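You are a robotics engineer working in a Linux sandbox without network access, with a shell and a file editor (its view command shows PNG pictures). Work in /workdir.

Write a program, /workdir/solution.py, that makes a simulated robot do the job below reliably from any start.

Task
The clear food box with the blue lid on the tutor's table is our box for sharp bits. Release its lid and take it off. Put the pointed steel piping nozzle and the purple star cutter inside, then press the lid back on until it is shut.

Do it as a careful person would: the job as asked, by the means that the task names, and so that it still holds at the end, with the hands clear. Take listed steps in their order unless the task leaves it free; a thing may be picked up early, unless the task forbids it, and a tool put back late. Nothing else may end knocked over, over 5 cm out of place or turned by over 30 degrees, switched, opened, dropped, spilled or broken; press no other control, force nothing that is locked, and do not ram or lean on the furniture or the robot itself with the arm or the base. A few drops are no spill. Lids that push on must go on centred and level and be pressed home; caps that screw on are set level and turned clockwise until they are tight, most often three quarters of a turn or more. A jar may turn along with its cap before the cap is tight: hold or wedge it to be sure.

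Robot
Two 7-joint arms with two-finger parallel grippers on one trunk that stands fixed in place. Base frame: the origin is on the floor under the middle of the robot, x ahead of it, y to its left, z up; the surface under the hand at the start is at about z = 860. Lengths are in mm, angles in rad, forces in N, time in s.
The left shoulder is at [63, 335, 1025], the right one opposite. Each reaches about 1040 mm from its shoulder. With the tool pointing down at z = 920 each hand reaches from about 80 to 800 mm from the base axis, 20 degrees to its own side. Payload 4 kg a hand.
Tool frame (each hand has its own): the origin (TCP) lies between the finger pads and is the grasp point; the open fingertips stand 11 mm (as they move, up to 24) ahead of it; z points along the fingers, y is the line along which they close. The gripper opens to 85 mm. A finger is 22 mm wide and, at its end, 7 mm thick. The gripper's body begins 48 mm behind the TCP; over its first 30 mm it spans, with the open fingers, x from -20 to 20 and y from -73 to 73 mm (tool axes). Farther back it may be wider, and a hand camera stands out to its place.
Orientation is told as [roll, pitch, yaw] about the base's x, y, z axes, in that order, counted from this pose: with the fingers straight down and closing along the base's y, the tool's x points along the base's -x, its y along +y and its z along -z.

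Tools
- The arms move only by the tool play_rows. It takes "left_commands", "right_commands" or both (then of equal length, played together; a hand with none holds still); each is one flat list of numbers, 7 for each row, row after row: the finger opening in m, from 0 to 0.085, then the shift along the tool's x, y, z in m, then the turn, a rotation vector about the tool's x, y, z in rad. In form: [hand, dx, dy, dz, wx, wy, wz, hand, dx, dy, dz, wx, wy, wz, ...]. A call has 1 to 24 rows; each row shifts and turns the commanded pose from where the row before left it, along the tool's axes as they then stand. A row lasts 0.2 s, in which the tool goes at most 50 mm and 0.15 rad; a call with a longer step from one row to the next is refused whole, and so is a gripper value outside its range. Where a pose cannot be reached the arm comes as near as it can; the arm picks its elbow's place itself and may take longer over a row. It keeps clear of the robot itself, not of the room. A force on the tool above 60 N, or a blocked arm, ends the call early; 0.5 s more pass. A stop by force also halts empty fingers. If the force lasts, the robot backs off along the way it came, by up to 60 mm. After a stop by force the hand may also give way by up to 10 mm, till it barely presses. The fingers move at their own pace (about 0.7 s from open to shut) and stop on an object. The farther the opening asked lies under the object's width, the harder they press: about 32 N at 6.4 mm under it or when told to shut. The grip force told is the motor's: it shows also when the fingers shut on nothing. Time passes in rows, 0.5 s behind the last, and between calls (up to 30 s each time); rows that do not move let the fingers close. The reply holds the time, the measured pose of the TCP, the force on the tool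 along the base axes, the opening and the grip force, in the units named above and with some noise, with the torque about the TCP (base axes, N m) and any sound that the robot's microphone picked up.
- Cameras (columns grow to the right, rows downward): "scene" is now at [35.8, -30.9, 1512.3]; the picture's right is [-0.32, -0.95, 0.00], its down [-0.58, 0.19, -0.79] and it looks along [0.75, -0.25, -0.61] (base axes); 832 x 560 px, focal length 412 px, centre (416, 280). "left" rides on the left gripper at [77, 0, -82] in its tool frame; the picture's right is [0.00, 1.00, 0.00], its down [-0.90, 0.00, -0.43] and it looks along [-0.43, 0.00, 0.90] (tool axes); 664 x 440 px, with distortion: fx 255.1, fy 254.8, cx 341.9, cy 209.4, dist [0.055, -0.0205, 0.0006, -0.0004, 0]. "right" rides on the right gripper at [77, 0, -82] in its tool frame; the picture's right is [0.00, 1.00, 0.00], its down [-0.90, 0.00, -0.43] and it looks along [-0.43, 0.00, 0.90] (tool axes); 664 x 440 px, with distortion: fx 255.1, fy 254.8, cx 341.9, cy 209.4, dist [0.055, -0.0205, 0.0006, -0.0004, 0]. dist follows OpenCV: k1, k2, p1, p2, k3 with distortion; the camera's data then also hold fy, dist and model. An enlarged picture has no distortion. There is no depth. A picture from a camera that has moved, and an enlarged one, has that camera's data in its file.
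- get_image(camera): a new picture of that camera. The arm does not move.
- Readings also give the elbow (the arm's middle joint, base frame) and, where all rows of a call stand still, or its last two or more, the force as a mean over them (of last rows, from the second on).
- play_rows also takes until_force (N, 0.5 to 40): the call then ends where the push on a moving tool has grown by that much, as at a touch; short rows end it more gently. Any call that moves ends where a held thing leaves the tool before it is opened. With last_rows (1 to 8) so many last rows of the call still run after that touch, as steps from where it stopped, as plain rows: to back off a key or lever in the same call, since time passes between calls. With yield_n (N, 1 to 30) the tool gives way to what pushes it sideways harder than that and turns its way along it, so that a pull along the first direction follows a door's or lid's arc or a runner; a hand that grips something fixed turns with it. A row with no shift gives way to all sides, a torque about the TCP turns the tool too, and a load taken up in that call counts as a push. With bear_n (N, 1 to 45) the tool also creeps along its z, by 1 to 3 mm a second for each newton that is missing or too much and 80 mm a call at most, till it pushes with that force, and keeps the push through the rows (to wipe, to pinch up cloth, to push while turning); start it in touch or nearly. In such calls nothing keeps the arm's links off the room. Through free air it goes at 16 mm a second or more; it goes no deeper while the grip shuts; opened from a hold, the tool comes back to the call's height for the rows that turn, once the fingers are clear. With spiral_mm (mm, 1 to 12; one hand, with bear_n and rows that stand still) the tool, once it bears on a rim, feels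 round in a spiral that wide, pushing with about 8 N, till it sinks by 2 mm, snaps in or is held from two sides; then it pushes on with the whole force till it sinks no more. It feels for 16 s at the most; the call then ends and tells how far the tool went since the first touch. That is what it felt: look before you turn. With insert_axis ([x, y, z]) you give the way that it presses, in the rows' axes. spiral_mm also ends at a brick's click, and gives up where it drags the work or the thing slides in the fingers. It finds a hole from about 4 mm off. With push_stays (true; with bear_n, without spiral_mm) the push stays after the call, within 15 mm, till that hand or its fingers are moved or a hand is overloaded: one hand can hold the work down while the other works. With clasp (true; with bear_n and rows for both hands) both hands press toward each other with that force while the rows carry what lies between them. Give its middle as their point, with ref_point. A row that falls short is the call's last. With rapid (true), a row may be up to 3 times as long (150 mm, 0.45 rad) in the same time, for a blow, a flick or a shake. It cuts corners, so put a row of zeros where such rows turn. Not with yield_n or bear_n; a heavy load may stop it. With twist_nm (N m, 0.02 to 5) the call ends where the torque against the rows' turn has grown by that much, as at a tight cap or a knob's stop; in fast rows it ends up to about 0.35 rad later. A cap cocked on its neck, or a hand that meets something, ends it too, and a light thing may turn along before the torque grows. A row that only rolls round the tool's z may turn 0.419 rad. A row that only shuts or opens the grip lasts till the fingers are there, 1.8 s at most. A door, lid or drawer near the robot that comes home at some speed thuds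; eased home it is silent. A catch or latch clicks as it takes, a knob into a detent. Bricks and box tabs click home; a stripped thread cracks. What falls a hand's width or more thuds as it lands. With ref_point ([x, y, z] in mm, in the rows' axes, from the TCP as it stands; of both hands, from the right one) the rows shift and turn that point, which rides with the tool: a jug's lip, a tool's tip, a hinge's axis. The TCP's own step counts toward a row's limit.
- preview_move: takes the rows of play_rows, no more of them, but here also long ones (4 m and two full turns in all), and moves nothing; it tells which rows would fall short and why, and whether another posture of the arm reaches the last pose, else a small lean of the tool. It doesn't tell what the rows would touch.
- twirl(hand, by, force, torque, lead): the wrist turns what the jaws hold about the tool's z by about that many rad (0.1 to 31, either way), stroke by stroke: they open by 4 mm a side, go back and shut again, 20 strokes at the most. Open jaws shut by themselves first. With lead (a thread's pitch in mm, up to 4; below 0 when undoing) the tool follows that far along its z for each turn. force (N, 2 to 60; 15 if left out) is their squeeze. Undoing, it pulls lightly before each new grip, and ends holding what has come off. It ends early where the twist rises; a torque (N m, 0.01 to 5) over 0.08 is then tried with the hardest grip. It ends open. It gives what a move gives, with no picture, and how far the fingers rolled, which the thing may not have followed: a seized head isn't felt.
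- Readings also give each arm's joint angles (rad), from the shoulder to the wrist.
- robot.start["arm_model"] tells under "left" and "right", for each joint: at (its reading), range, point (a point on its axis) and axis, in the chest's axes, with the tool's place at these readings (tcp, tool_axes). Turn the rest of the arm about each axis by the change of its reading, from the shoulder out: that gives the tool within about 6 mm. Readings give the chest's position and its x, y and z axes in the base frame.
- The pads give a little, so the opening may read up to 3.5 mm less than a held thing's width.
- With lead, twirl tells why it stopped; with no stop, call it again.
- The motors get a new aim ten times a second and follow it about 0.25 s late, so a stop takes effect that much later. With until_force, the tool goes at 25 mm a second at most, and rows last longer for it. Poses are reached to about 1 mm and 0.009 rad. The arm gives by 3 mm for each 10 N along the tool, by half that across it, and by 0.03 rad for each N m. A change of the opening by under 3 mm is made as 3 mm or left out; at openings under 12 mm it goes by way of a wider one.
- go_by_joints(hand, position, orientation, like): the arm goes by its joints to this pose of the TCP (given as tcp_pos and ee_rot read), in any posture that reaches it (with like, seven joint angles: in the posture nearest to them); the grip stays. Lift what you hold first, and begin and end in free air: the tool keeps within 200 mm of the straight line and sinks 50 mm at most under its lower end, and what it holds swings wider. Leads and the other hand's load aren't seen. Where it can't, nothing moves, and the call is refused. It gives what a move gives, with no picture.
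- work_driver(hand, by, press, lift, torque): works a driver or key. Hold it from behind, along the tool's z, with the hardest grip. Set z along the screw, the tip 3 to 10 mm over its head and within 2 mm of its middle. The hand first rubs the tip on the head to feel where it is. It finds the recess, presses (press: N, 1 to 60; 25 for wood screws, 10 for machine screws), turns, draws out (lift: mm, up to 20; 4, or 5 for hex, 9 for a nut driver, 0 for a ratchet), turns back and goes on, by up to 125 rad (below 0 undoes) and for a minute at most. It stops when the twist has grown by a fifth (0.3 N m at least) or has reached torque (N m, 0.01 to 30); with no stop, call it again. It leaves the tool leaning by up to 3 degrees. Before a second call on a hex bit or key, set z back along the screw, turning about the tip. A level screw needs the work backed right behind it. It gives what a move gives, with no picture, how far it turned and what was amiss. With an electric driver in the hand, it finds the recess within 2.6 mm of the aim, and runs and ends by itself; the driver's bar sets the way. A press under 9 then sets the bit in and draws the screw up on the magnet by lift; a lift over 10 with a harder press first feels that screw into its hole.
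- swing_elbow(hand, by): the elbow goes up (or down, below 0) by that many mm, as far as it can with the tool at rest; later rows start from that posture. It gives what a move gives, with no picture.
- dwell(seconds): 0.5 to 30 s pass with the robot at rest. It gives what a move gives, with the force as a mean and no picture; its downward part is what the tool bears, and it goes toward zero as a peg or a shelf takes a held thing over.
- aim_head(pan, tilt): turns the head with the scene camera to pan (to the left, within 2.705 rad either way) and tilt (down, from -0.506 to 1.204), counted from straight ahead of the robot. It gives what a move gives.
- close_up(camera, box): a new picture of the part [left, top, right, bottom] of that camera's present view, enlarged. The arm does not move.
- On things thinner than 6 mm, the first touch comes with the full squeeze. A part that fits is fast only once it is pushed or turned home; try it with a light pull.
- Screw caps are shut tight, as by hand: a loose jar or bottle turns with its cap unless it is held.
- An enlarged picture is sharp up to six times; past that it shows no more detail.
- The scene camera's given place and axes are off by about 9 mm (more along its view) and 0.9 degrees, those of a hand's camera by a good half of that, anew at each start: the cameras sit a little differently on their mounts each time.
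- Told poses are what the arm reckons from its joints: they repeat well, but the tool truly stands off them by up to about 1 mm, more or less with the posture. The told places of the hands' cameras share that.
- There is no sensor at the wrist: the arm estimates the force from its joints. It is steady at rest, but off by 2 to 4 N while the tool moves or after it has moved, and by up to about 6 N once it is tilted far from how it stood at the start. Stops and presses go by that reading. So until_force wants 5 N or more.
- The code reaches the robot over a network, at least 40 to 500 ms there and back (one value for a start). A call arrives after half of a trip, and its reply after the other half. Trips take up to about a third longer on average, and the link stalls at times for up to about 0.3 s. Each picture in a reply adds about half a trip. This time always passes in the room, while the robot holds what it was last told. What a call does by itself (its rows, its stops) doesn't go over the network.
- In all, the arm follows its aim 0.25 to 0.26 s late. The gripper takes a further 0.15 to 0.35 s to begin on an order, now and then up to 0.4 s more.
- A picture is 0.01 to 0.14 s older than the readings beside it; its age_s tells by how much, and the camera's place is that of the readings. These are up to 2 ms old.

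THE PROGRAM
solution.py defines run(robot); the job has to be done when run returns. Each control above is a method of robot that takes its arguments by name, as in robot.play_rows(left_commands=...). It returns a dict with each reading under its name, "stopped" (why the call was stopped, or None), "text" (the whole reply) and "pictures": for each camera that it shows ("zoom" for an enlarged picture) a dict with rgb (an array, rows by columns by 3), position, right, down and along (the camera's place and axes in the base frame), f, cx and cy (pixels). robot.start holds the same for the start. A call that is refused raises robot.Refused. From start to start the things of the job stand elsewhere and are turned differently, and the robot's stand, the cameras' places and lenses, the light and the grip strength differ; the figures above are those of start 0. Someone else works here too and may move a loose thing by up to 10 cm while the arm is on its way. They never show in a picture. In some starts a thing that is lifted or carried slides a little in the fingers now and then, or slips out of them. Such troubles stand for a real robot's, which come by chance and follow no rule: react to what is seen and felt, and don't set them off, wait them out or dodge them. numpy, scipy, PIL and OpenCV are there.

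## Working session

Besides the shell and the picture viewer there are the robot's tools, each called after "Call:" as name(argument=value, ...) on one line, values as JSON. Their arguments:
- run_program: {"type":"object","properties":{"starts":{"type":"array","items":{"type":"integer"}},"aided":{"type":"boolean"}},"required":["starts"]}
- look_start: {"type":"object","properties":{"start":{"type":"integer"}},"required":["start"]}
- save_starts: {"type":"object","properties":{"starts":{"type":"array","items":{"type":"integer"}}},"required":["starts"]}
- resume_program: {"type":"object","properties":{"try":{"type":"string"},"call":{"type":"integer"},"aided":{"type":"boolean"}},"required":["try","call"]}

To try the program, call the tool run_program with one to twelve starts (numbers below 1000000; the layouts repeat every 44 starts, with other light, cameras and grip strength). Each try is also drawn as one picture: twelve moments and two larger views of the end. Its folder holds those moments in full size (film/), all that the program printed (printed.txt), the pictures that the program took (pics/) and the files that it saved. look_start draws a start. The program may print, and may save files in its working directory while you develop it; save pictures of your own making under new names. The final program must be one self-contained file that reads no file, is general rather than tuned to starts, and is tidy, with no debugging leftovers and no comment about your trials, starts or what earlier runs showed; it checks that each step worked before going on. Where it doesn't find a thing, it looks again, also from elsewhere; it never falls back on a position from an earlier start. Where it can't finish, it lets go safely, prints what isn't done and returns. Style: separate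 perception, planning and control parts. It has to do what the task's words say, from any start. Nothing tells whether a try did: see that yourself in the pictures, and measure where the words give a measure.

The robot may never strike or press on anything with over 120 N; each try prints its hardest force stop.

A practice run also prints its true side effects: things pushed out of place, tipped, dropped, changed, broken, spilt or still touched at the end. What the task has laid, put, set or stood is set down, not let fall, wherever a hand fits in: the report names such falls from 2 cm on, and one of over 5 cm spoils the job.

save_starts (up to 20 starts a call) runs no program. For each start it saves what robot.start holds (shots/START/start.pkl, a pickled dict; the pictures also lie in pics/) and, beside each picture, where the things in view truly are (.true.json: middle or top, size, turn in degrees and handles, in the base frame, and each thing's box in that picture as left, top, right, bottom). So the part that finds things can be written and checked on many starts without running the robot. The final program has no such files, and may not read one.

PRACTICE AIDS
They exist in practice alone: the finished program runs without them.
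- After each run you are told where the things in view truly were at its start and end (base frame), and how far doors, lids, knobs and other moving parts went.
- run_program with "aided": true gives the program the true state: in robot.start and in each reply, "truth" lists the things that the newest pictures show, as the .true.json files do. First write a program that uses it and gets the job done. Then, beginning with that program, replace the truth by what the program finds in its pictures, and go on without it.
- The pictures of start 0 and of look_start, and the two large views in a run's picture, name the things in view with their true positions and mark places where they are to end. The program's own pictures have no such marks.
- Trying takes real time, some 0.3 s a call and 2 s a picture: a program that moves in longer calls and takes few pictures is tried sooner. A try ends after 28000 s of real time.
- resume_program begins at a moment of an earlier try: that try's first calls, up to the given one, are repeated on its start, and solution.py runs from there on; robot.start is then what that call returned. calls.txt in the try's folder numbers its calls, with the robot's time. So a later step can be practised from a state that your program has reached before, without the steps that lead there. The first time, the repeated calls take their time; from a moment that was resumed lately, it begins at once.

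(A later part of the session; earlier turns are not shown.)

```bash
cd /workdir; cat src/c_planning.py
```

```text
# =====================================================================================
# Planning
# =====================================================================================

WIDE_OPEN = 85.0
WRIST_BEHIND_TCP = 309.5
STOWED = np.array([-0.7, 0.1, 0.0, 1.2, 0.0, 1.7, 0.0])
CARRY_Z = 84.0
PINCH_DIP = 0.6


class Arm:
    """The kinematics of one arm, for many postures at a time."""

    def __init__(self, start, hand):
        model = start['arm_model'][hand]
        chest = pose(start['chest position'], np.array(start['chest axes']).T)
        self.at, self.range = np.array(model['at']), np.array(model['range'])
        self.points = apply(chest, np.array(model['point']))
        axes = np.array(model['axis']) @ chest[:3, :3].T
        self.axes = axes / np.linalg.norm(axes, axis=1, keepdims=True)
        self.cross = np.cross(np.eye(3), self.axes[:, None])
        self.tool = chest @ pose(model['tcp'], np.array(model['tool_axes']).T)
        self.shoulder = np.r_[self.points[0, :2], self.points[1, 2]]

    def forward(self, postures):
        """The tool's poses, and a point on each joint's axis with that axis."""
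        T = np.tile(np.eye(4), (len(postures), 1, 1))
        joint = T.copy()
        points, axes = [], []
        for point, axis, cross, angle in zip(self.points, self.axes, self.cross, (postures - self.at).T):
            points.append(T[:, :3, :3] @ point + T[:, :3, 3])
            axes.append(T[:, :3, :3] @ axis)
            angle = angle[:, None, None]
            joint[:, :3, :3] = np.eye(3) + np.sin(angle) * cross + (1 - np.cos(angle)) * (cross @ cross)
            joint[:, :3, 3] = point - joint[:, :3, :3] @ point
            T = T @ joint
        return T @ self.tool, np.stack(points, 1), np.stack(axes, 1)

    def track(self, postures, goals, rounds, free=np.ones(7)):
        """Least joint motion towards the goals. Returns the postures and which ones got there."""
        for _ in range(rounds):
            tools, points, axes = self.forward(postures)
            turns = Rotation.from_matrix(goals[:, :3, :3] @ tools[:, :3, :3].swapaxes(1, 2)).as_rotvec()
            errors = np.hstack([(goals - tools)[:, :3, 3] / 300, turns])
            slopes = np.concatenate([np.cross(axes, tools[:, None, :3, 3] - points) / 300, axes], 2)
            slopes *= free[:, None]
            damped = slopes.swapaxes(1, 2) @ slopes + 1e-3 * np.eye(6)
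            steps = (slopes @ np.linalg.solve(damped, errors[..., None]))[..., 0]
            postures = postures + steps / np.maximum(1, np.abs(steps).max(1, keepdims=True) / 0.5)
        return postures, np.linalg.norm(errors, axis=1) < 0.01

    def postures_for(self, goals):
        """Six postures for each goal: three places of the elbow, the wrist either way round."""
        toward = wrist_of(goals) - self.shoulder
        seeds = np.tile([0, 0.5, 0, 1.3, 0, 1.1, 0], (len(goals), 3, 1))
        seeds[..., 0] = np.arctan2(toward[:, 1], toward[:, 0])[:, None] * self.axes[0, 2]
        seeds[..., 2] = [-0.5, 0, 0.5]
        seeds, goals = seeds.reshape(-1, 7), np.repeat(goals, 3, 0)
        roll = self.forward(seeds)[0][:, :3, :3].swapaxes(1, 2) @ goals[:, :3, :3]
        seeds[:, 6] = np.arctan2(roll[:, 1, 0] - roll[:, 0, 1], roll[:, 0, 0] + roll[:, 1, 1])
        seeds[:, 6] *= np.sign(self.axes[6] @ self.tool[:3, 2])
        postures = self.track(seeds, goals, 18, free=np.array([1, 1, 0, 1, 1, 1, 1]))[0]
        flipped = postures * [1, 1, 1, 1, 1, -1, 1] + [0, 0, 0, 0, np.pi, 0, np.pi]
        return (np.stack([postures, flipped], 1).reshape(-1, 6, 7) + np.pi) % (2 * np.pi) - np.pi

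    def links(self, postures):
        """Middles of balls that fill the upper arm and the forearm."""
        points = self.forward(postures.reshape(-1, 7))[1]
        share = np.linspace(0, 1, 6)[:, None]
        balls = [points[:, None, a] * (1 - share) + points[:, None, b] * share for a, b in [(2, 3), (3, 5)]]
        return np.concatenate(balls, 1).reshape(*postures.shape[:-1], -1, 3)

    def strain(self, paths):
        """How awkward each path of postures is; endless where it comes to a joint's stop."""
        slack = np.minimum(paths - self.range[:, 0], self.range[:, 1] - paths).min((1, 2))
        wrist_bend = np.abs(paths[..., 5]).min(1)
        travel = np.abs(np.diff(paths, axis=1)).sum((1, 2))
        cost = (2 * np.exp(-slack / 0.15) + 1.5 * np.exp(-wrist_bend / 0.15) + 0.04 * travel
                + 0.2 * np.abs(paths[..., 2]).max(1))
        return np.where(slack > 0.07, cost, np.inf)


def wrist_of(tools):
    return tools[..., :3, 3] - WRIST_BEHIND_TCP * tools[..., :3, 2]


def fingertip_ahead(opening):
    return np.sqrt(57 ** 2 - (opening / 2 - 6) ** 2) - 32.7


def filled(xs, ys, zs, spacing):
    return cuboid(*(np.linspace(low, high, int(np.ceil((high - low) / spacing)) + 1)
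                    for low, high in (xs, ys, zs)))


def hand_balls(opening):
    """The gripper, its camera and the wrist, as rows of x, y, z and radius in the tool's frame."""
    half, tip = opening / 2, fingertip_ahead(opening)
    rungs = [(11, half, half + 7, tip), (11, half, half + 7, tip - 7)]
    rungs += [(11 + 3 * (back > 30), half, half + 13.5, tip - back) for back in (12, 19, 26, 33, 40)]
    rungs += [(14, half + 4, half + 23, tip - 45), (19, half + 6, half + 32.5, tip - 50),
              (19, 30, half / 2 + 50, tip / 2 - 60), (19, 30, max(66, half + 28), -70), (19, 30, 58, -92)]
    finger = np.vstack([cuboid([-x, 0, x], [inner, outer], [z]) for x, inner, outer, z in rungs])
    points = np.vstack([finger, finger * [1, -1, 1],
                        filled((-20, 20), (-30, 30), (-92, -48), 22),
                        filled((64, 97), (-14, 14), (-119, -80), 20),
                        filled((-55, -30), (-20, 20), (-126, -87), 25),
                        filled((40, 78), (-46, 46), (-173, -139), 35)])
    wrist = [[0, 0, -z, 42 + 6 * (z > 180)] for z in (125, 160, 200, 240, 280, 310)]
    return np.vstack([np.pad(points, ((0, 0), (0, 1))), wrist])


def body_balls(name, scene):
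    """A carried thing, in its own frame."""
    if name == 'lid':
        points = np.vstack([filled((-70, 70), (-49, 49), (0, 17), 18),
                            filled((-86, 86), (-25, 25), (-10, 10), 22)])
    elif name == 'star':
        points = np.vstack(STAR_SHAPE)
    elif scene.nozzle_lies:
        points = np.vstack([cuboid([-14, 8], [-11, 11], [0, 22]), cuboid([30], [-5, 5], [0, 12])])
    else:
        points = np.vstack([rounded_outline(12, 12, 12, z, 2) for z in (0, 25)] + [[0, 0, 46]])
    return np.pad(points, ((0, 0), (0, 1)))


def slab(half_length, half_width, radius, low, high, x=0.0):
    def distance(points):
        side = rounded_distance(points - np.float32([x, 0, 0]), half_length, half_width, radius)
        cap = np.maximum(points[..., 2] - high, low - points[..., 2])
        return np.hypot(np.maximum(side, 0), np.maximum(cap, 0)) + np.minimum(np.maximum(side, cap), 0)
    return distance


def drum(radius, high):
    return slab(radius, radius, radius, -50, high)


def box_walls(points):
    """Distance to everything under the rim that is not the inside of the open box."""
    flare = 6 * np.clip(points[..., 2] / RIM_Z, 0, 1)
    side, cap = flare - rounded_distance(points, 69, 32.5, 17), points[..., 2] - RIM_Z
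    return np.hypot(np.maximum(side, 0), np.maximum(cap, 0)) + np.minimum(np.maximum(side, cap), 0)


def obstacles(scene, other_arm=None):
    """For each thing: its pose, the distance functions of its parts, and the berth it is given."""
    nozzle = [slab(23, 12, 8, -50, 24, x=8)] if scene.nozzle_lies else [drum(12, 46)]
    things = {
        'table': (scene.table, [lambda points: points[..., 2]], 0),
        'rail': (scene.table, [slab(14, 510, 0, -50, 88, x=-290), slab(40, 125, 0, -50, 30, x=-240),
                               slab(24, 125, 0, -50, 75, x=-256)], 12),
        'trunk': (shift(x=-40), [slab(140, 130, 60, 0, 1700)], 0),
        'cake': (scene.cake, [drum(122, 20), drum(102, 190), drum(70, 265)], 14),
        'cookie': (scene.cookie, [drum(36, 9)], 4),
        'box': (scene.box, [slab(74, 38, 20, -50, 28), slab(81, 45, 25, 28, RIM_Z)], 2),
        'walls': (scene.box, [box_walls], 0),
        'lid': (scene.lid, [slab(86, 49, 27, -10, 17)], 2),
        'star': (scene.star, [drum(STAR_RADIUS, STAR_HEIGHT)], 2),
        'nozzle': (scene.nozzle, nozzle, 2),
    }
    if other_arm is not None:
        balls = [lambda points, ball=ball: np.linalg.norm(points - ball[:3], axis=-1) - ball[3]
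                 for ball in other_arm]
        things['arm'] = (pose(), balls, 10)
    return {name: entry for name, entry in things.items() if entry[0] is not None}


def clearances(things, middles, radii):
    """For each thing, the room left between it and each set of balls. middles: sets x balls x 3."""
    rooms = []
    for T, parts, berth in things:
        local = apply(inverse(T).astype(np.float32), middles.astype(np.float32).reshape(-1, 3))
        distance = np.min([part(local) for part in parts], 0).reshape(middles.shape[:2])
        rooms.append((distance - radii).min(1) - berth)
    return np.array(rooms)


def swept(tools, balls):
    """The balls of a body at each of its poses. tools: sets x poses x 4 x 4."""
    middles = balls[:, :3] @ tools[..., :3, :3].swapaxes(-1, -2) + tools[..., None, :3, 3]
    return middles.reshape(len(tools), -1, 3), np.tile(balls[:, 3], tools.shape[1])


def stations(starts, ends, count):
    """Evenly spread poses from each start to each end, both included."""
    share = np.linspace(0, 1, count + 1)[:, None]
    turns = Rotation.from_matrix(starts[:, :3, :3].swapaxes(1, 2) @ ends[:, :3, :3]).as_rotvec()
    turned = Rotation.from_rotvec((turns[:, None] * share).reshape(-1, 3)).as_matrix()
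    poses = np.repeat(starts[:, None], count + 1, 1)
    poses[..., :3, :3] = poses[..., :3, :3] @ turned.reshape(len(starts), -1, 3, 3)
    poses[..., :3, 3] += (ends - starts)[:, None, :3, 3] * share
    return poses


def raised(poses, by):
    poses = np.array(poses)
    poses[..., 2, 3] += by
    return poses


@dataclass
class Leg:
    """One straight stretch of a route."""
    opening: float
    near: tuple = ()
    steps: int = 2
    loaded: bool = False
    in_box: bool = False


@dataclass
class Plan:
    hand: str
    poses: np.ndarray
    postures: np.ndarray
    cost: float
    choice: int
    grip: np.ndarray = None
    spot: np.ndarray = None


@dataclass
class Grips:
    """The ways to take a thing, in its own frame.

    Each way has four tool poses: to look from, close by, gripping, and drawn back after letting
    go. turns are the turns that leave the thing looking the same.
    """
    ways: np.ndarray
    costs: np.ndarray
    turns: np.ndarray
    opening: float
    width: float
    release: float


def top_grips(contact, headings, behind_tip, symmetry, opening, width, tilts):
    """Grips from above, leaning about the line along which the fingers close."""
    ways, costs = [], []
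    for heading, tilt in itertools.product(headings, tilts):
        tool = shift(*contact) @ aim(heading, np.pi / 2 - tilt) @ shift(z=behind_tip - fingertip_ahead(width))
        ways.append([tool @ shift(z=-100), tool @ shift(z=-50), tool, raised(tool, CARRY_Z)])
        costs.append(5 * tilt ** 2 - 0.4 * tilt)
    turns = np.array([turn(z=k * 2 * np.pi / symmetry) for k in range(symmetry)])
    return Grips(np.array(ways), np.array(costs), turns, opening, width, width + 7)


def pinch_pose(roll):
    """The tool across the lid's long edge: one finger under the skirt, one on the rim."""
    tool = shift(y=-LID_HALF_WIDTH) @ aim(np.pi / 2, PINCH_DIP) @ shift(x=10, z=-20)
    return tool @ turn(z=roll)


def grips_for(name, scene):
    tilts = np.array([-0.45, -0.3, -0.15, 0, 0.15, 0.25, 0.35, 0.45, 0.55])
    if name == 'star':
        across_two_tips = (STAR_RADIUS * np.cos(STAR_PITCH), 0, 14)
        return top_grips(across_two_tips, (0, np.pi), 6, 5, 70, 52, tilts)
    if name == 'nozzle' and scene.nozzle_lies:
        return top_grips((0, 0, 10), (0, np.pi), 5.5, 1, 40, 18, tilts[1:-2] * 0.8)
    if name == 'nozzle':
        return top_grips((0, 0, 16), (0,), 0, 18, 38, 17, tilts)
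    ways = []
    for roll in (-np.pi / 2, np.pi / 2):
        tool = pinch_pose(roll)
        beside = shift(y=-20, z=2) @ tool
        ways.append([beside @ shift(z=-60), beside, tool, beside])
    return Grips(np.array(ways), np.zeros(2), np.array([turn(), turn(z=np.pi)]), 22, 21, 22)


class Planner:
    """Chooses, for each step, a hand and a route that it can reach and that keeps clear."""

    def __init__(self, start, posture_of):
        self.arms = {hand: Arm(start, hand) for hand in HANDS}
        self.posture_of = posture_of

    def crowding(self, hand, routes, legs, things, load=None):
        """How tight each route is for the hand and its load; endless if it collides or is too far."""
        stretch = np.linalg.norm(wrist_of(routes) - self.arms[hand].shoulder, axis=-1)
        costs = np.exp((np.minimum(stretch.max(1), 730) - 722) / 14)
        costs[(stretch.max(1) > 727) | (stretch.min(1) < 275)] = np.inf
        for k, leg in enumerate(legs):
            open_ = np.flatnonzero(np.isfinite(costs))
            if not len(open_):
                break
            tools = stations(routes[open_, k], routes[open_, k + 1], leg.steps)
            skipped = (*leg.near, 'box' if leg.in_box else 'walls')
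            around = [entry for name, entry in things.items() if name not in skipped]
            room = clearances(around, *swept(tools, hand_balls(leg.opening)))
            if leg.loaded:
                balls, in_tool = load
                beside = [entry for name, entry in things.items() if name not in (*skipped, 'table')]
                room = np.vstack([room, clearances(beside, *swept(tools @ in_tool[open_, None], balls))])
            costs[open_] += np.where(room.min(0) < 0, np.inf, np.exp(-np.abs(room) / 5).sum(0))
        return costs

    def choose(self, hand, routes, costs, legs, things, load=None, from_here=False):
        """The best route that the arm can follow, or None. The cheap ones are tried first."""
        arm, now = self.arms[hand], self.posture_of(hand)
        order = np.argsort(costs)[:min(np.isfinite(costs).sum(), 600)]
        around = [things[name] for name in ('table', 'rail', 'trunk', 'cake', 'arm') if name in things]
        for batch in np.split(order, range(60, len(order), 60)):
            batch_load = load and (load[0], load[1][batch])
            totals = costs[batch] + self.crowding(hand, routes[batch], legs, things, batch_load)
            batch, totals = batch[np.isfinite(totals)], totals[np.isfinite(totals)]
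            if not len(batch):
                continue
            postures = np.tile(now, (len(batch), 1, 1))
            if not from_here:
                postures = arm.postures_for(routes[batch, 0])
            batch, totals = (np.repeat(values, postures.shape[1]) for values in (batch, totals))
            postures, reached = arm.track(postures.reshape(-1, 7), routes[batch, 0], 3)
            path, marks = [postures], [0]
            for k, leg in enumerate(legs):
                for goals in stations(routes[batch, k], routes[batch, k + 1], 2 * leg.steps).swapaxes(0, 1)[1:]:
                    postures, arrived = arm.track(postures, goals, 3)
                    reached &= arrived
                    path.append(postures)
                marks.append(len(path) - 1)
            path = np.stack(path, 1)
            room = clearances(around, arm.links(path[:, ::2]).reshape(len(path), -1, 3), 55).min(0)
            totals = totals + arm.strain(path) + np.exp(-np.abs(room) / 20)
            totals += 0.12 * np.abs(path[:, 0] - now).max(1)
            totals[~reached | (room < 0)] = np.inf
            best = totals.argmin()
            if np.isfinite(totals[best]):
                return Plan(hand, routes[batch[best]], path[best, marks], totals[best], batch[best])
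        return None

    def way(self, hand, goal, opening, scene, other_arm=None):
        """Postures through which the empty hand can go by its joints to a goal posture."""
        arm, now = self.arms[hand], self.posture_of(hand)
        things = [entry for name, entry in obstacles(scene, other_arm).items() if name != 'walls']
        up = np.array([0, -1, 0, 0, 0, 0, 0])
        middle = (now + goal) / 2
        options = [[]] + [[middle + lift * up] for lift in (0.15, 0.3, 0.5)]
        options += [[now + lift * up, goal + lift * up] for lift in (0.2, 0.4, 0.6)] + [[STOWED]]
        rooms = []
        for option in options:
            stops = [now, *option, goal]
            path = np.vstack([np.linspace(a, b, 20) for a, b in zip(stops, stops[1:])])
            room = np.minimum(clearances(things, *swept(arm.forward(path)[0][:, None], hand_balls(opening))),
                              clearances(things, arm.links(path), 55)).min(0)
            if room.min() > min(30, 0.85 * room[0], 0.85 * room[-1], room[0] - 1, room[-1] - 1):
                return stops[1:]
            rooms.append((room.min(), stops[1:]))
        room, stops = max(rooms, key=lambda entry: entry[0])
        return stops if room > 5 else None

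    def views(self, scene, target, distance, rolls=(0.0,), hands=HANDS, avoid=None):
        """Poses that point a hand's camera at a target, one for each roll."""
        routes, costs = [], []
        for heading, dip in itertools.product(np.radians(np.arange(-180, 180, 15)), (0.6, 0.8, 1.0, 1.15, 1.3)):
            tool = shift(*target) @ aim(heading, dip) @ shift(z=-distance)
            routes.append([tool @ turn(z=roll) for roll in rolls])
            costs.append(3 * (dip - 1.15) ** 2 + 0.1 * abs(heading))
            if avoid is not None and apart(routes[-1][0], avoid)[1] < 0.7:
                costs[-1] = np.inf
        routes = np.array(routes)
        legs = [Leg(WIDE_OPEN, steps=3)] * len(rolls)
        routes, things = np.concatenate([routes, routes[:, -1:]], 1), obstacles(scene)
        for name, (T, parts, berth) in things.items():
            things[name] = T, parts, berth + 20
        return best_of(self.choose(hand, routes, costs + self.crowding(hand, routes, legs, things), legs, things)
                       for hand in hands)

    def hold(self, scene, hand):
        """The route on which a hand takes the box low down at one end. spot: where the box then is."""
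        routes, costs, boxes = [], [], []
        for end, askew, dip in itertools.product((0, np.pi), np.arange(-4, 5) * 0.05, (0.45, 0.52)):
            fingertips = scene.box @ turn(z=end) @ shift(x=-48) @ turn(z=askew)
            tool = fingertips @ shift(z=16) @ aim(0, dip) @ shift(z=-fingertip_ahead(77))
            routes.append([raised(tool @ shift(z=-85), 35), tool @ shift(z=-65), tool])
            costs.append(6 * abs(askew) + 3 * (dip - 0.45))
            boxes.append(fingertips @ shift(x=48) @ turn(z=-end))
        legs = [Leg(WIDE_OPEN), Leg(WIDE_OPEN, ('box', 'lid', 'table'), 4)]
        plan = self.choose(hand, np.array(routes), np.array(costs), legs, obstacles(scene))
        return plan and replace(plan, spot=boxes[plan.choice])

    def pinch(self, scene, hand, other_arm):
        """The route on which a hand takes the shut lid by its edge and lifts it."""
        grips = [side @ pinch_pose(roll) for side in (turn(), turn(z=np.pi)) for roll in (-np.pi / 2, np.pi / 2)]
        tools = scene.lid @ np.array(grips)
        routes = np.stack([tools @ shift(z=-80), tools @ shift(z=-45), tools, raised(tools, 35)], 1)
        legs = [Leg(60), Leg(40, ('box', 'lid'), 3), Leg(21, ('box', 'lid'))]
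        plan = self.choose(hand, routes, np.zeros(len(grips)), legs, obstacles(scene, other_arm))
        return plan and replace(plan, grip=grips[plan.choice])

    def arm_balls(self, hand, posture):
        """A coarse body of one arm, for the other one to keep clear of."""
        arm = self.arms[hand]
        tool = arm.forward(posture[None])[0][0]
        body = np.array([[0, y, z, 22] for y in (-52, 52) for z in (-5, -35, -65)]
                        + [[0, 0, -80, 42], [80, 0, -100, 28], [50, -25, -156, 35], [50, 25, -156, 35]]
                        + [[0, 0, -z, 48] for z in (130, 190, 250)], float)
        body[:, :3] = apply(tool, body[:, :3])
        return np.vstack([body, np.pad(arm.links(posture), ((0, 0), (0, 1)), constant_values=55)])

    def opening(self, scene):
        """The plans of the hand that holds the box and of the one that lifts the lid, or None."""
        pairs = []
        for holder, lifter in (HANDS, HANDS[::-1]):
            hold = self.hold(scene, holder)
            if hold:
                held = replace(scene, box=hold.spot, lid=raised(hold.spot, LID_SHUT_Z))
                pinch = self.pinch(held, lifter, self.arm_balls(holder, hold.postures[-1]))
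                if pinch:
                    pairs.append((hold, pinch))
        return min(pairs, key=lambda pair: pair[0].cost + pair[1].cost, default=None)

    def transfer(self, scene, name, spots, spot_costs, to_box=False, hands=HANDS, held=None):
        """The route that takes a thing and sets it on one of the spots.

        Its poses: look, close by, grip, lifted, over the spot, set down, drawn back. With held (the
        tool's pose in the thing's frame) the hand has the thing already and starts where it is.
        """
        grips, thing = grips_for(name, scene), getattr(scene, name)
        if held is not None:
            way = grips.ways[np.abs(grips.ways[:, 2, :3, :3] - held[:3, :3]).sum((1, 2)).argmin()]
            ways = np.array([[held, held, held, way[3] @ inverse(way[2]) @ held]])
            grips = replace(grips, ways=ways, costs=np.zeros(1), turns=np.eye(4)[None])
        things = obstacles(replace(scene, **{name: None}))
        from_box = ('box',) if name == 'lid' and over_box(scene, thing, 60) else ()
        onto_box = ('box',) if name == 'lid' and to_box else ()
        in_box = to_box and name != 'lid'
        pick_legs = [Leg(grips.opening, from_box, 1), Leg(grips.opening, ('table', *from_box), 3),
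                     Leg(grips.width, ('table', *from_box), 2, True)]
        if held is not None:
            pick_legs = [Leg(grips.width, tuple(set(things) - {'trunk'}), 1)] * 3
        place_legs = [Leg(grips.release, ('table', *onto_box), 3, True, in_box),
                      Leg(grips.release, ('table', *onto_box), 1, False, in_box)]
        legs = pick_legs + [Leg(grips.width, (), 8, True)] + place_legs

        picks = (thing @ grips.turns)[:, None, None] @ grips.ways[:, :3]
        lifted = raised(picks[:, :, 2:], TABLE_Z + CARRY_Z - thing[2, 3])
        picks = np.concatenate([picks, lifted], 2)
        places = spots[:, None, None] @ grips.ways[:, [2, 2, 3]]
        places[:, :, 0, 2, 3] += TABLE_Z + CARRY_Z - spots[:, None, 2, 3]
        turning = np.arccos(np.clip((thing @ grips.turns)[:, :3, 0] @ spots[:, :3, 0].T, -1, 1))
        body, in_tool = body_balls(name, scene), np.linalg.inv(grips.ways[:, 2])

        def part_costs(hand, parts, part_legs):
            load = body, np.tile(in_tool, (len(parts), 1, 1))
            flat = parts.reshape(-1, *parts.shape[2:])
            return self.crowding(hand, flat, part_legs, things, load).reshape(parts.shape[:2])

        plans = []
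        for hand in hands:
            pick_costs = part_costs(hand, picks, pick_legs) + grips.costs
            if not np.isfinite(pick_costs).any():
                continue
            place_costs = part_costs(hand, places[:, :, 1:], [replace(place_legs[0], steps=1, loaded=not in_box)])
            costs = (pick_costs[:, None] + place_costs + spot_costs[:, None]
                     + np.where(turning < 2.8, 0.2 * turning, np.inf)[..., None])
            side, spot, way = np.unravel_index(np.argsort(costs, axis=None)[:600], costs.shape)
            routes = np.concatenate([picks[side, way], places[spot, way]], 1)
            plan = self.choose(hand, routes, costs[side, spot, way], legs, things,
                               (body, in_tool[way]), held is not None)
            if plan:
                plans.append(replace(plan, grip=grips.ways[way[plan.choice], 2], spot=spots[spot[plan.choice]]))
        return best_of(plans)

    def press(self, scene):
        """The route on which shut fingers come down on the middle of the lid."""
        routes, costs = [], []
        for heading, tilt in itertools.product(np.radians(np.arange(-180, 180, 20)), (0, 0.15, 0.3, 0.45, 0.6)):
            tool = shift(*scene.lid[:3, 3]) @ shift(z=LID_DISH_Z) @ aim(heading, np.pi / 2 - tilt)
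            tool = tool @ shift(z=-fingertip_ahead(0))
            routes.append([raised(tool @ shift(z=-85), 20), raised(tool, 20), raised(tool, -5)])
            costs.append(4 * (tilt - 0.15) ** 2)
        routes, legs, things = np.array(routes), [Leg(0), Leg(0, ('box', 'lid'))], obstacles(scene)
        return best_of(self.choose(hand, routes, costs + self.crowding(hand, routes, legs, things), legs, things)
                       for hand in HANDS)


def best_of(plans):
    return min(filter(None, plans), key=lambda plan: plan.cost, default=None)


def over_box(scene, T, margin=0.0):
    """Whether a thing's origin lies within the box's opening, seen from above."""
    return rounded_distance(apply(inverse(scene.box), T[:3, 3]), 75, 39, 20) < margin


def spots_in_box(scene, name):
    """The nozzle goes to an end, which leaves the middle to the star and the wider grip on it."""
    if name == 'lid':
        rows = [(0, 0, LID_RESTING_Z, yaw, 0) for yaw in (0, np.pi)]
    elif name == 'star':
        rows = [(x, y, BOX_FLOOR_Z, side * np.pi / 2 + askew, 0) for x in (-12, -6, 0, 6, 12)
                for y in (-4, 0, 4) for side in (-1, 1) for askew in (-0.12, 0, 0.12)]
    else:
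        rows = [(end * x, y, BOX_FLOOR_Z, yaw, (50 - x) / 5) for end in (-1, 1) for x in (44, 49)
                for y in (-8, 0, 8) for yaw in np.radians(np.arange(0, 360, 22.5))]
    return np.array([scene.box @ upright(*row[:4]) for row in rows]), np.array([row[4] for row in rows], float)


def spots_on_table(scene, name, yaws, keep_free=None):
    """Free places for a thing; the nearer, and the more room they leave around others, the better."""
    reach, z = (75, LID_PARKED_Z) if name == 'lid' else (28, 0.0)
    places = apply(scene.table, plane_grid(TABLE_HALF - reach - 30, 35.0).reshape(-1, 3))
    others = obstacles(replace(scene, **{name: None}))
    rooms = {other: clearances([others[other]], places[:, None] + 10 * UP, reach)[0]
             for other in others if other not in ('table', 'walls')}
    costs = np.linalg.norm(places - getattr(scene, name)[:3, 3], axis=1) / 200
    for other, room in rooms.items():
        wanted = {'star': 70, 'nozzle': 70, 'box': 45 if name == 'lid' else 80, 'cake': 60}.get(other, 15)
        costs += np.where(room < 5, np.inf, 4 * np.maximum(1 - room / wanted, 0))
    if keep_free is not None:
        low = keep_free[keep_free[:, 2] < TABLE_Z + 70, :2]
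        costs[np.linalg.norm(places[:, None, :2] - low, axis=-1).min(1) < reach + 25] = np.inf
    best = np.argsort(costs)[:min(np.isfinite(costs).sum(), 400 // len(yaws))]
    spots = [upright(*place[:2], TABLE_Z + z, yaw) for place in places[best] for yaw in yaws]
    return np.array(spots), np.repeat(costs[best], len(yaws))
```

```bash
cd /workdir; cat dev/off.py dev/lay.py dev/base.py dev/plansim.py dev/mont.py
```

```text
import sys,json,glob,pickle,time
sys.path.insert(0,'/workdir/dev')
for _f in sorted(glob.glob('/workdir/src/[a-z]_*.py')): exec(compile(open(_f).read(),_f,'exec'))
from lay import layout
np.set_printoptions(suppress=True,precision=2,linewidth=170)
def load(f):
    f=f[:-4] if f.endswith('.png') else f
    P=json.load(open(f+'.json'));P['rgb']=cv2.imread(f+'.png')[:,:,::-1].copy();return P
def true_scene(s):
    T=layout(s);u=lambda n,z=0: upright(T[n][0],T[n][1],860+z,T[n][2])
    return Scene(table=upright(T['sw'][0]+253,T['sw'][1]+17,860),box=u('box'),lid=u('box',51),nozzle=u('nozzle'),star=u('star'),cookie=u('cookie'),cake=u('cake'))
def start_of(f): return int(f.split('_start')[1].split('/')[0].split('_')[0])
def save(name,im):
    cv2.imwrite(name,np.clip(im,0,255)[...,::-1].astype('u1') if im.ndim==3 else np.clip(im,0,255).astype('u1'))
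import json,numpy as np
NAMES={'food box':'box','used piping nozzle':'nozzle','star cookie cutter':'star','plain cookie':'cookie','two-tier marbled cake':'cake','left tutor socket switch':'sw','right tutor socket switch':'sw2'}
def layout(s):
    T={}
    for k in [s%44]+([s%44+44] if s%44<4 else []):
        for c in ['scene','left','right']:
            for t in json.load(open(f'/workdir/shots/{k}/pics/000_{c}.true.json'))['things']:
                if t['name'] in NAMES: T[NAMES[t['name']]]=(t['centre'][0],t['centre'][1],np.radians(t.get('yaw',0)))
    if 'sw' not in T: T['sw']=(T['sw2'][0],T['sw2'][1]-44,0)
    T.setdefault('cake',(T['sw'][0]+253,T['sw'][1]+402,0))
    T.setdefault('cookie',(T['box'][0]-220,T['box'][1]-150,0))
    return T
if __name__=='__main__':
    for s in range(44):
        T=layout(s);print(s,' '.join('%s %d,%d'%(k,*T[k][:2]) if k in T else k+' ?' for k in('box','nozzle','star','sw')))
import numpy as np, cv2
from scipy.spatial.transform import Rotation as Rot
R0=np.diag([-1.,1,-1])
def rpy2R(rpy): return Rot.from_euler('xyz',rpy).as_matrix()@R0
def R2rpy(R): return Rot.from_matrix(R@R0.T).as_euler('xyz')
def frame(z,y):
    z=np.array(z,float);z/=np.linalg.norm(z);y=np.array(y,float);y-=z*(y@z);y/=np.linalg.norm(y)
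    return np.column_stack([np.cross(y,z),y,z])
class Bot:
    def __init__(s,robot):
        s.r=robot; s.last=robot.start; s.grip={h:min(85,robot.start[h+'_finger_gap']) for h in('left','right')}
        s.cmd={h:s.meas(h) for h in s.grip}
    def meas(s,h): return np.array(s.last[h+'_tcp_pos'],float), rpy2R(s.last[h+'_ee_rot'])
    def pose(s,h): return s.cmd[h]
    def rows(s,h,p,R,grip=None,step=45,rstep=0.14,n=None):
        p0,Ra=s.pose(h); p=np.array(p,float)
        if R is None: R=Ra
        w=Rot.from_matrix(Ra.T@R).as_rotvec()
        n=n or max(1,int(np.ceil(max(np.linalg.norm(p-p0)/step,np.linalg.norm(w)/rstep))))
        g=s.grip[h] if grip is None else grip
        out=[];Rc=Ra
        for i in range(n):
            out.append([g/1000,*(Rc.T@(p-p0)/n/1000),*(w/n)]);Rc=Rc@Rot.from_rotvec(w/n).as_matrix()
        return out
    def play(s,h,rows,**kw):
        for i in range(0,len(rows),24):
            s.last=s.r.play_rows(**{h+'_commands':[float(v) for r in rows[i:i+24] for v in r]},**kw)
            s.grip[h]=rows[min(i+23,len(rows)-1)][0]*1000
            p,R=s.cmd[h]
            for r in rows[i:i+24]:
                p=p+R@np.array(r[1:4])*1000;R=R@Rot.from_rotvec(r[4:7]).as_matrix()
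            s.cmd[h]=(p,R)
            if s.last['stopped'] or kw.get('bear_n') or kw.get('yield_n') or np.linalg.norm(p-s.meas(h)[0])>20: s.cmd[h]=s.meas(h); break
        s.say(h)
        return s.last
    def say(s,h):
        L=s.last
        print(h,'t',L['clock'],'p',L[h+'_tcp_pos'],'r',L[h+'_ee_rot'],'F',L[h+'_contact_force'],'M',L[h+'_moment'],'gap',L[h+'_finger_gap'],L[h+'_grasp_force'],('STOP '+L['stopped'][:70]) if L['stopped'] else '',[l for l in L['text'].split('\n') if not l.startswith(('left_','right_','chest','head ','clock','stopped')) and 'allow a turn' not in l] or '')
    def go(s,h,p,R=None,grip=None,step=45,rstep=0.14,n=None,**kw):
        return s.play(h,s.rows(h,p,R,grip,step,rstep,n),**kw)
    def jaws(s,h,g): return s.play(h,[[g/1000,0,0,0,0,0,0]])
    def pic(s,cam):
        r=s.r.get_image(camera=cam); return r['pictures'][cam]
    def zoom(s,cam,box):
        return s.r.close_up(camera=cam,box=[int(b) for b in box])['pictures']['zoom']
def proj(P,X):
    d=np.asarray(X,float)-P['position']
    x,y,z=d@P['right'],d@P['down'],d@P['along']
    x,y=x/z,y/z
    if 'dist' in P:
        k1,k2,p1,p2,k3=P['dist'];r2=x*x+y*y;k=1+k1*r2+k2*r2*r2+k3*r2**3
        x,y=x*k+2*p1*x*y+p2*(r2+2*x*x),y*k+p1*(r2+2*y*y)+2*p2*x*y
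    return np.stack([P['cx']+P['f']*x,P['cy']+P.get('fy',P['f'])*y],-1)
def zoom_at(b,cam,P,X,half):
    u,v=proj(P,X);H,W=P['rgb'].shape[:2];hv=half*H/W
    u=np.clip(u,half,W-half);v=np.clip(v,hv,H-hv)
    return b.zoom(cam,[u-half,v-hv,u+half,v+hv])
def truth(b,cam='scene',names=('food box','lid')):
    r=b.r.get_image(camera=cam)
    T=r['truth']
    if isinstance(T,dict): T=T.get('things',T)
    T={t['name']:t for t in T}
    print('   TRUTH',[(n,T[n]['centre'],T[n]['yaw'],T[n]['tilt'],T[n]['foot_top_z']) for n in names if n in T])
    return T
def rodr(a,t):
    K=np.array([[0,-a[2],a[1]],[a[2],0,-a[0]],[-a[1],a[0],0]])
    return np.eye(3)+np.sin(t)*K+(1-np.cos(t))*K@K
class Kin:
    def __init__(s,start,h):
        m=start['arm_model'][h]; C=np.array(start['chest axes']).T; c=np.array(start['chest position'])
        s.q0=np.array(m['at']); s.rng=np.array(m['range'])
        s.pt=np.array(m['point'])@C.T+c; s.ax=np.array(m['axis'])@C.T; s.ax/=np.linalg.norm(s.ax,axis=1)[:,None]
        s.tcp=C@np.array(m['tcp'])+c; s.R=C@np.array(m['tool_axes']).T
    def fk(s,q):
        R=np.eye(3);t=np.zeros(3);P=[];A=[]
        for i in range(7):
            P.append(R@s.pt[i]+t);A.append(R@s.ax[i])
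            Q=rodr(s.ax[i],q[i]-s.q0[i]); t=t+R@(s.pt[i]-Q@s.pt[i]);R=R@Q
        return R@s.tcp+t,R@s.R,np.array(P),np.array(A)
    def ik(s,p,R,q,margin=0.08,it=80):
        q=np.array(q,float)
        for _ in range(it):
            t,Q,P,A=s.fk(q)
            e=np.r_[(p-t)/300,Rot.from_matrix(R@Q.T).as_rotvec()]
            if np.linalg.norm(e)<1e-3: return q
            J=np.vstack([np.cross(A,t-P).T/300,A.T])
            dq=J.T@np.linalg.solve(J@J.T+2e-3*np.eye(6),e)
            q=np.clip(q+dq*min(1,0.4/np.abs(dq).max()),s.rng[:,0]+margin,s.rng[:,1]-margin)
        return None
def tool(az,dip,roll):
    """fingers point along azimuth az, dip below horizontal; roll 0: camera above, fingers close horizontally"""
    z=np.array([np.cos(az)*np.cos(dip),np.sin(az)*np.cos(dip),-np.sin(dip)])
    y=np.array([np.sin(az),-np.cos(az),0.])
    return frame(z,y)@rodr([0,0,1],roll)
def joints(b,h,p,R,like=None):
    kw={} if like is None else {'like':[float(v) for v in like]}
    b.last=b.r.go_by_joints(hand=h,position=[float(v) for v in p],orientation=[float(v) for v in R2rpy(R)],**kw); b.cmd[h]=(np.array(p,float),R); b.say(h); print('   q',b.last[h+'_joint angles'],b.last[h+'_elbow'])
_log=open('log.txt','w') if __name__!='base' else None
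if _log:
    import builtins
    def print(*a,**k): builtins.print(*a,file=_log,flush=True)
exec(open('/workdir/dev/off.py').read())
def desc(p):
    if p is None: return 'NONE'
    T=p.poses[min(2,len(p.poses)-1)];return '%s c%.1f dip%.2f'%(p.hand[0].upper(),p.cost,np.arcsin(-T[2,2]))
def sim(s):
    st=pickle.load(open(f'/workdir/shots/{s}/start.pkl','rb'));S=true_scene(s)
    Q={h:STOWED.copy() for h in HANDS};P=Planner(st,lambda h:Q[h]);out=[];t0=time.time()
    def go(p,sc,oa=None,k=-1):
        if p is None: return
        w=P.way(p.hand,p.postures[0],85,sc,oa)
        if w is None or len(w)>1: out.append('<way %s>'%(w and len(w)))
        Q[p.hand]=p.postures[k]
    def stow(h,sc):
        w=P.way(h,STOWED,85,sc)
        if w is None or len(w)>1: out.append('<stow %s>'%(w and len(w)))
        Q[h]=STOWED.copy()
    for h in HANDS:
        p=P.views(S,S.lid[:3,3]+[0,0,10],130,(-1.1,0,1.1),(h,));out.append('v '+desc(p));go(p,S);stow(h,S)
    pair=P.opening(S)
    if pair is None:
        for names in (['nozzle'],['star'],['nozzle','star']):
            pair=P.opening(replace(S,**{n:None for n in names}))
            if pair: break
        else: return out+['NO OPEN']
        free=np.vstack([swept(p.poses[None],hand_balls(85))[0][0] for p in pair])
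        for n in names:
            p=P.transfer(S,n,*spots_on_table(S,n,np.radians(np.arange(0,360,45)),free));out.append('ASIDE '+n+' '+desc(p))
            if p is None: return out
            go(p,S);setattr(S,n,p.spot);stow(p.hand,S)
        pair=P.opening(S)
        if pair is None: return out+['NO OPEN2']
    hold,pinch=pair;out.append('hold '+desc(hold)+' %.2f'%(yaw_of(hold.spot)-np.pi/2));out.append('pinch '+desc(pinch)+' q7=%.1f'%pinch.postures[2,6])
    go(hold,S,k=0);S.box=hold.spot;S.lid=raised(S.box,51);go(pinch,S,P.arm_balls(hold.hand,hold.postures[-1]));stow(hold.hand,S)
    S.lid=raised(S.lid,35);side=turn() if pinch.choice<2 else turn(z=np.pi);S.lid=S.lid@side
    p=P.transfer(S,'lid',*spots_on_table(S,'lid',yaw_of(S.lid)+np.arange(-3,4)*0.35),hands=(pinch.hand,),held=side@pinch.grip)
    out.append('park '+desc(p))
    if p is None: return out
    out.append(str((p.spot-S.box)[:2,3].round()));S.lid=p.spot;Q[p.hand]=STOWED.copy()
    for n in ('nozzle','star','lid'):
        p=P.transfer(S,n,*spots_in_box(S,n),to_box=True);out.append(n[:3]+' '+desc(p))
        if p is None: continue
        go(p,S);setattr(S,n,p.spot)
        if n!='lid':
            out.append('w%.0f'%clearances([obstacles(S)['walls']],*swept(p.poses[None,5:6],hand_balls(grips_for(n,S).release)))[0,0])
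            stow(p.hand,S)
    p=P.press(S);out.append('press '+desc(p));out.append('%.0fs'%(time.time()-t0));return out
if __name__=='__main__':
    for s in (map(int,sys.argv[1:]) if sys.argv[1:] else range(44)): print(s,' '.join(sim(s)),flush=True)
import sys,cv2,numpy as np
def montage(files,cols,scale,out):
    import os
    if os.path.exists(out): os.remove(out)
    ims=[cv2.resize(cv2.imread(f),None,fx=scale,fy=scale,interpolation=cv2.INTER_AREA) for f in files]
    h=max(i.shape[0] for i in ims);w=max(i.shape[1] for i in ims)
    rows=(len(ims)+cols-1)//cols
    M=np.zeros((rows*h,cols*w,3),np.uint8)
    for k,i in enumerate(ims):
        M[k//cols*h:k//cols*h+i.shape[0],k%cols*w:k%cols*w+i.shape[1]]=i
    cv2.imwrite(out,M)
if __name__=='__main__':
    montage(sys.argv[4:],int(sys.argv[2]),float(sys.argv[3]),sys.argv[1])
```

```bash
cd /workdir; python dev/lay.py; ls runs | tail -30; cat /tmp/t.py; cat dev/e1.py | head -150
```

```text
0 box 680,-15 nozzle 594,120 star 698,-157 sw 322,-17
1 box 680,37 nozzle 814,152 star 599,-276 sw 322,33
2 box 680,108 nozzle 580,285 star 633,-285 sw 322,83
3 box 630,-152 nozzle 665,157 star 427,-219 sw 272,83
4 box 630,-243 nozzle 757,-215 star 537,-394 sw 272,-17
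5 box 711,-20 nozzle 611,54 star 654,-159 sw 322,33
6 box 630,28 nozzle 728,204 star 472,-373 sw 272,33
7 box 663,30 nozzle 387,168 star 554,-207 sw 272,83
8 box 680,126 nozzle 549,104 star 606,-107 sw 322,83
9 box 665,-20 nozzle 444,133 star 520,-19 sw 272,33
10 box 630,33 nozzle 569,175 star 591,-143 sw 272,33
11 box 680,91 nozzle 745,285 star 774,-227 sw 322,83
12 box 630,-172 nozzle 722,-109 star 519,-235 sw 272,33
13 box 711,-20 nozzle 549,226 star 663,-217 sw 272,33
14 box 680,99 nozzle 543,186 star 419,-213 sw 322,183
15 box 630,-115 nozzle 752,193 star 528,-417 sw 272,33
16 box 785,-20 nozzle 559,144 star 689,-104 sw 272,33
17 box 783,30 nozzle 680,71 star 633,-337 sw 272,83
18 box 691,-70 nozzle 643,198 star 746,-251 sw 272,-17
19 box 680,-155 nozzle 607,-187 star 541,-115 sw 322,83
20 box 628,-20 nozzle 472,-6 star 706,-223 sw 322,33
21 box 630,-132 nozzle 446,-94 star 742,-339 sw 272,33
22 box 578,30 nozzle 670,297 star 355,-286 sw 272,83
23 box 630,-192 nozzle 630,155 star 598,-426 sw 272,33
24 box 662,80 nozzle 486,224 star 734,-235 sw 272,133
25 box 630,-128 nozzle 575,98 star 519,-232 sw 272,33
26 box 590,-20 nozzle 500,176 star 562,-327 sw 272,33
27 box 680,-162 nozzle 696,-20 star 572,-187 sw 322,33
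28 box 630,-178 nozzle 479,168 star 736,-300 sw 272,33
29 box 630,21 nozzle 786,307 star 525,-251 sw 272,133
30 box 596,-20 nozzle 403,251 star 531,-420 sw 272,33
31 box 630,-139 nozzle 408,162 star 438,-371 sw 272,83
32 box 680,27 nozzle 554,6 star 658,-310 sw 322,33
33 box 630,-222 nozzle 498,-17 star 733,-474 sw 272,-17
34 box 645,30 nozzle 446,123 star 537,-281 sw 322,83
35 box 630,-267 nozzle 467,-25 star 668,-420 sw 272,-17
36 box 762,30 nozzle 493,332 star 594,-349 sw 272,83
37 box 630,26 nozzle 778,82 star 786,-131 sw 272,33
38 box 663,-20 nozzle 469,159 star 667,-347 sw 272,33
39 box 630,-165 nozzle 689,-51 star 464,-431 sw 272,-17
40 box 630,-80 nozzle 474,152 star 688,-291 sw 272,33
41 box 680,88 nozzle 590,110 star 844,-110 sw 322,83
42 box 717,-20 nozzle 454,154 star 601,-185 sw 272,33
43 box 818,-70 nozzle 790,92 star 821,-268 sw 322,-17
004_start0
005_start0
006_start0
007_start0
008_start0
009_start6
010_start6
011_start6
012_start6
013_start6
014_start6
015_start6
016_start0
016_start4
016_start43
017_start6
018_start44
018_start45
018_start46
018_start47
018_start48
018_start49
018_start53
018_start56
018_start60
018_start63
018_start80
018_start87
exec(open('/workdir/dev/off.py').read())
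ims=[]
for f in sorted(glob.glob('/workdir/runs/018*/pics/006_scene.png')):
    s=start_of(f);S=true_scene(s);t0=time.time()
    v=View(load(f),np.eye(4),upright(570,0,860))
    tb=find_table(v,upright(570,0,860));sc=Scene(table=tb);sc.cake=find_cake(v,tb);ck=find_cookie(v,tb)
    L=find_lid(v,sc,51);st,ss=spot_star(v,sc);ray,ns=spot_icing(v,sc,31)
    e=lambda T,U: None if T is None else (T[:2,3]-U[:2,3]).round()
    print(s,'tb',e(tb,S.table),round(np.degrees(yaw_of(tb)),1),'cake',e(sc.cake,S.cake),'ck',e(ck,S.cookie),'lid',L and (e(L.pose,S.lid),round(float(L.support),2)),'star',e(st,S.star),round(ss,2),'noz',ray and (at_height(ray,891)-S.nozzle[:3,3])[:2].round(),round(ns,2),round(time.time()-t0,1))
    if ck is not None: off=ck[:2,3]-S.cookie[:2,3]
    g=plane_grid(TABLE_HALF+80,3);im=v.sample(v.rgb,apply(tb,g));d=rounded_distance(g,*TABLE_HALF,0);im[abs(d)<1.6]=(255,0,0);ims.append(im[::-1,::-1])
save('/tmp/m2.png',np.vstack([np.hstack(ims[i:i+3]) for i in (0,3)]))
def run(robot):
    b=Bot(robot)
    K={h:Kin(robot.start,h) for h in ('left','right')}
    c=np.array([630,28,919.])
    h='left'
    b.go(h,[380,154,1200],None)
    q=np.array([-0.7,0.0,0,1.3,0,1.7,0]); p,R,_,_=K[h].fk(q); print(p,R)
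    joints(b,h,p,R,q)
    h='right'
    def view(p,R,X,half):
        q=np.array([0.3,0.6,0,1.2,0,1.2,-1.5]);q=K[h].ik(np.array(p),R,q)
        joints(b,h,p,R,q); robot.dwell(seconds=0.5)
        P=b.pic(h); zoom_at(b,h,P,X,half); return P
    P=view(c+[0,0,100],tool(0,1.14,0),c,135)
    zoom_at(b,h,P,c+[-35,-70,0],56)
    view(c+[0,-20,110],tool(np.pi/2,1.14,0),c,190)
    view(c+[0,-40,110],tool(np.pi/2,0.7,0),c,190)
    view(c+[-30,0,110],tool(0,0.6,0),c,170)
    view(c+[-30,-30,110],tool(0.8,0.9,0),c,170)
    view(c+[-80,0,100],tool(0,1.2,np.pi),c,120)
    view(c+[-100,0,60],tool(0,0.7,np.pi/2),c,170)
    view([472,-373,960],tool(0,1.14,0),[472,-373,880],56)
    view([400,-100,1080],tool(np.pi/2,1.3,0),[272,50,930],150)
    view([400,-100,1000],tool(np.pi/2,0.9,np.pi),[272,50,930],200)
    view([520,30,1030],tool(np.pi/2,0.7,np.pi),[525,435,980],200)
```

View /workdir/start0/pics/000_scene.png

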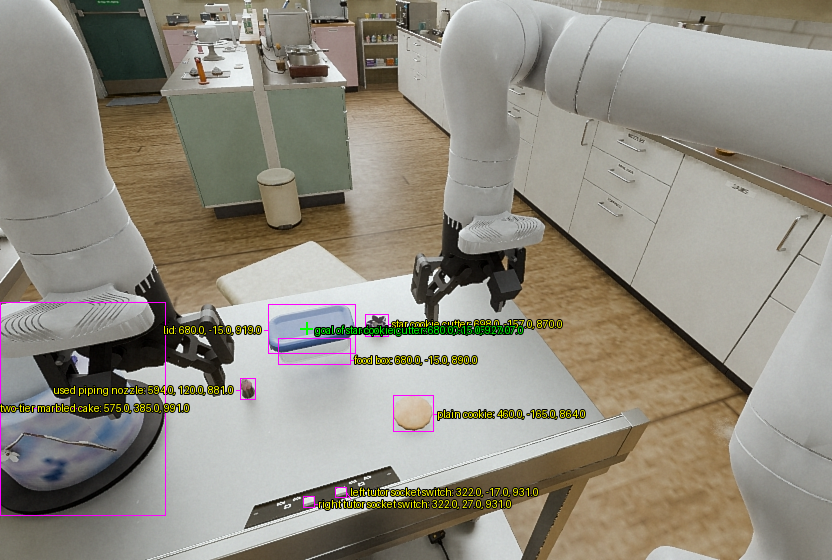

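```bash
cd /workdir; P=runs/015_start6/pics; ls $P | head -80 | tr '\n' ' '; python dev/mont.py /tmp/m.png 3 0.9 $P/044*.png $P/046*.png $P/047*.png $P/050*.png $P/051*.png $P/054*.png $P/055*.png $P/082*.png $P/083*.png; ls -la /tmp/m.png
```

```text
036_scene.json 036_scene.png 043_scene.json 043_scene.png 044_zoom.json 044_zoom.png 046_right.json 046_right.png 047_zoom.json 047_zoom.png 050_right.json 050_right.png 051_zoom.json 051_zoom.png 054_right.json 054_right.png 055_zoom.json 055_zoom.png 065_right.json 065_right.png 066_zoom.json 066_zoom.png 070_right.json 070_right.png 071_zoom.json 071_zoom.png 073_right.json 073_right.png 082_right.json 082_right.png 083_zoom.json 083_zoom.png 087_right.json 087_right.png 091_right.json 091_right.png 096_right.json 096_right.png 101_right.json 101_right.png 103_right.json 103_right.png 104_zoom.json 104_zoom.png -rw-r--r-- 1 agent agent 2264924 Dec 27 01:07 /tmp/m.png
```

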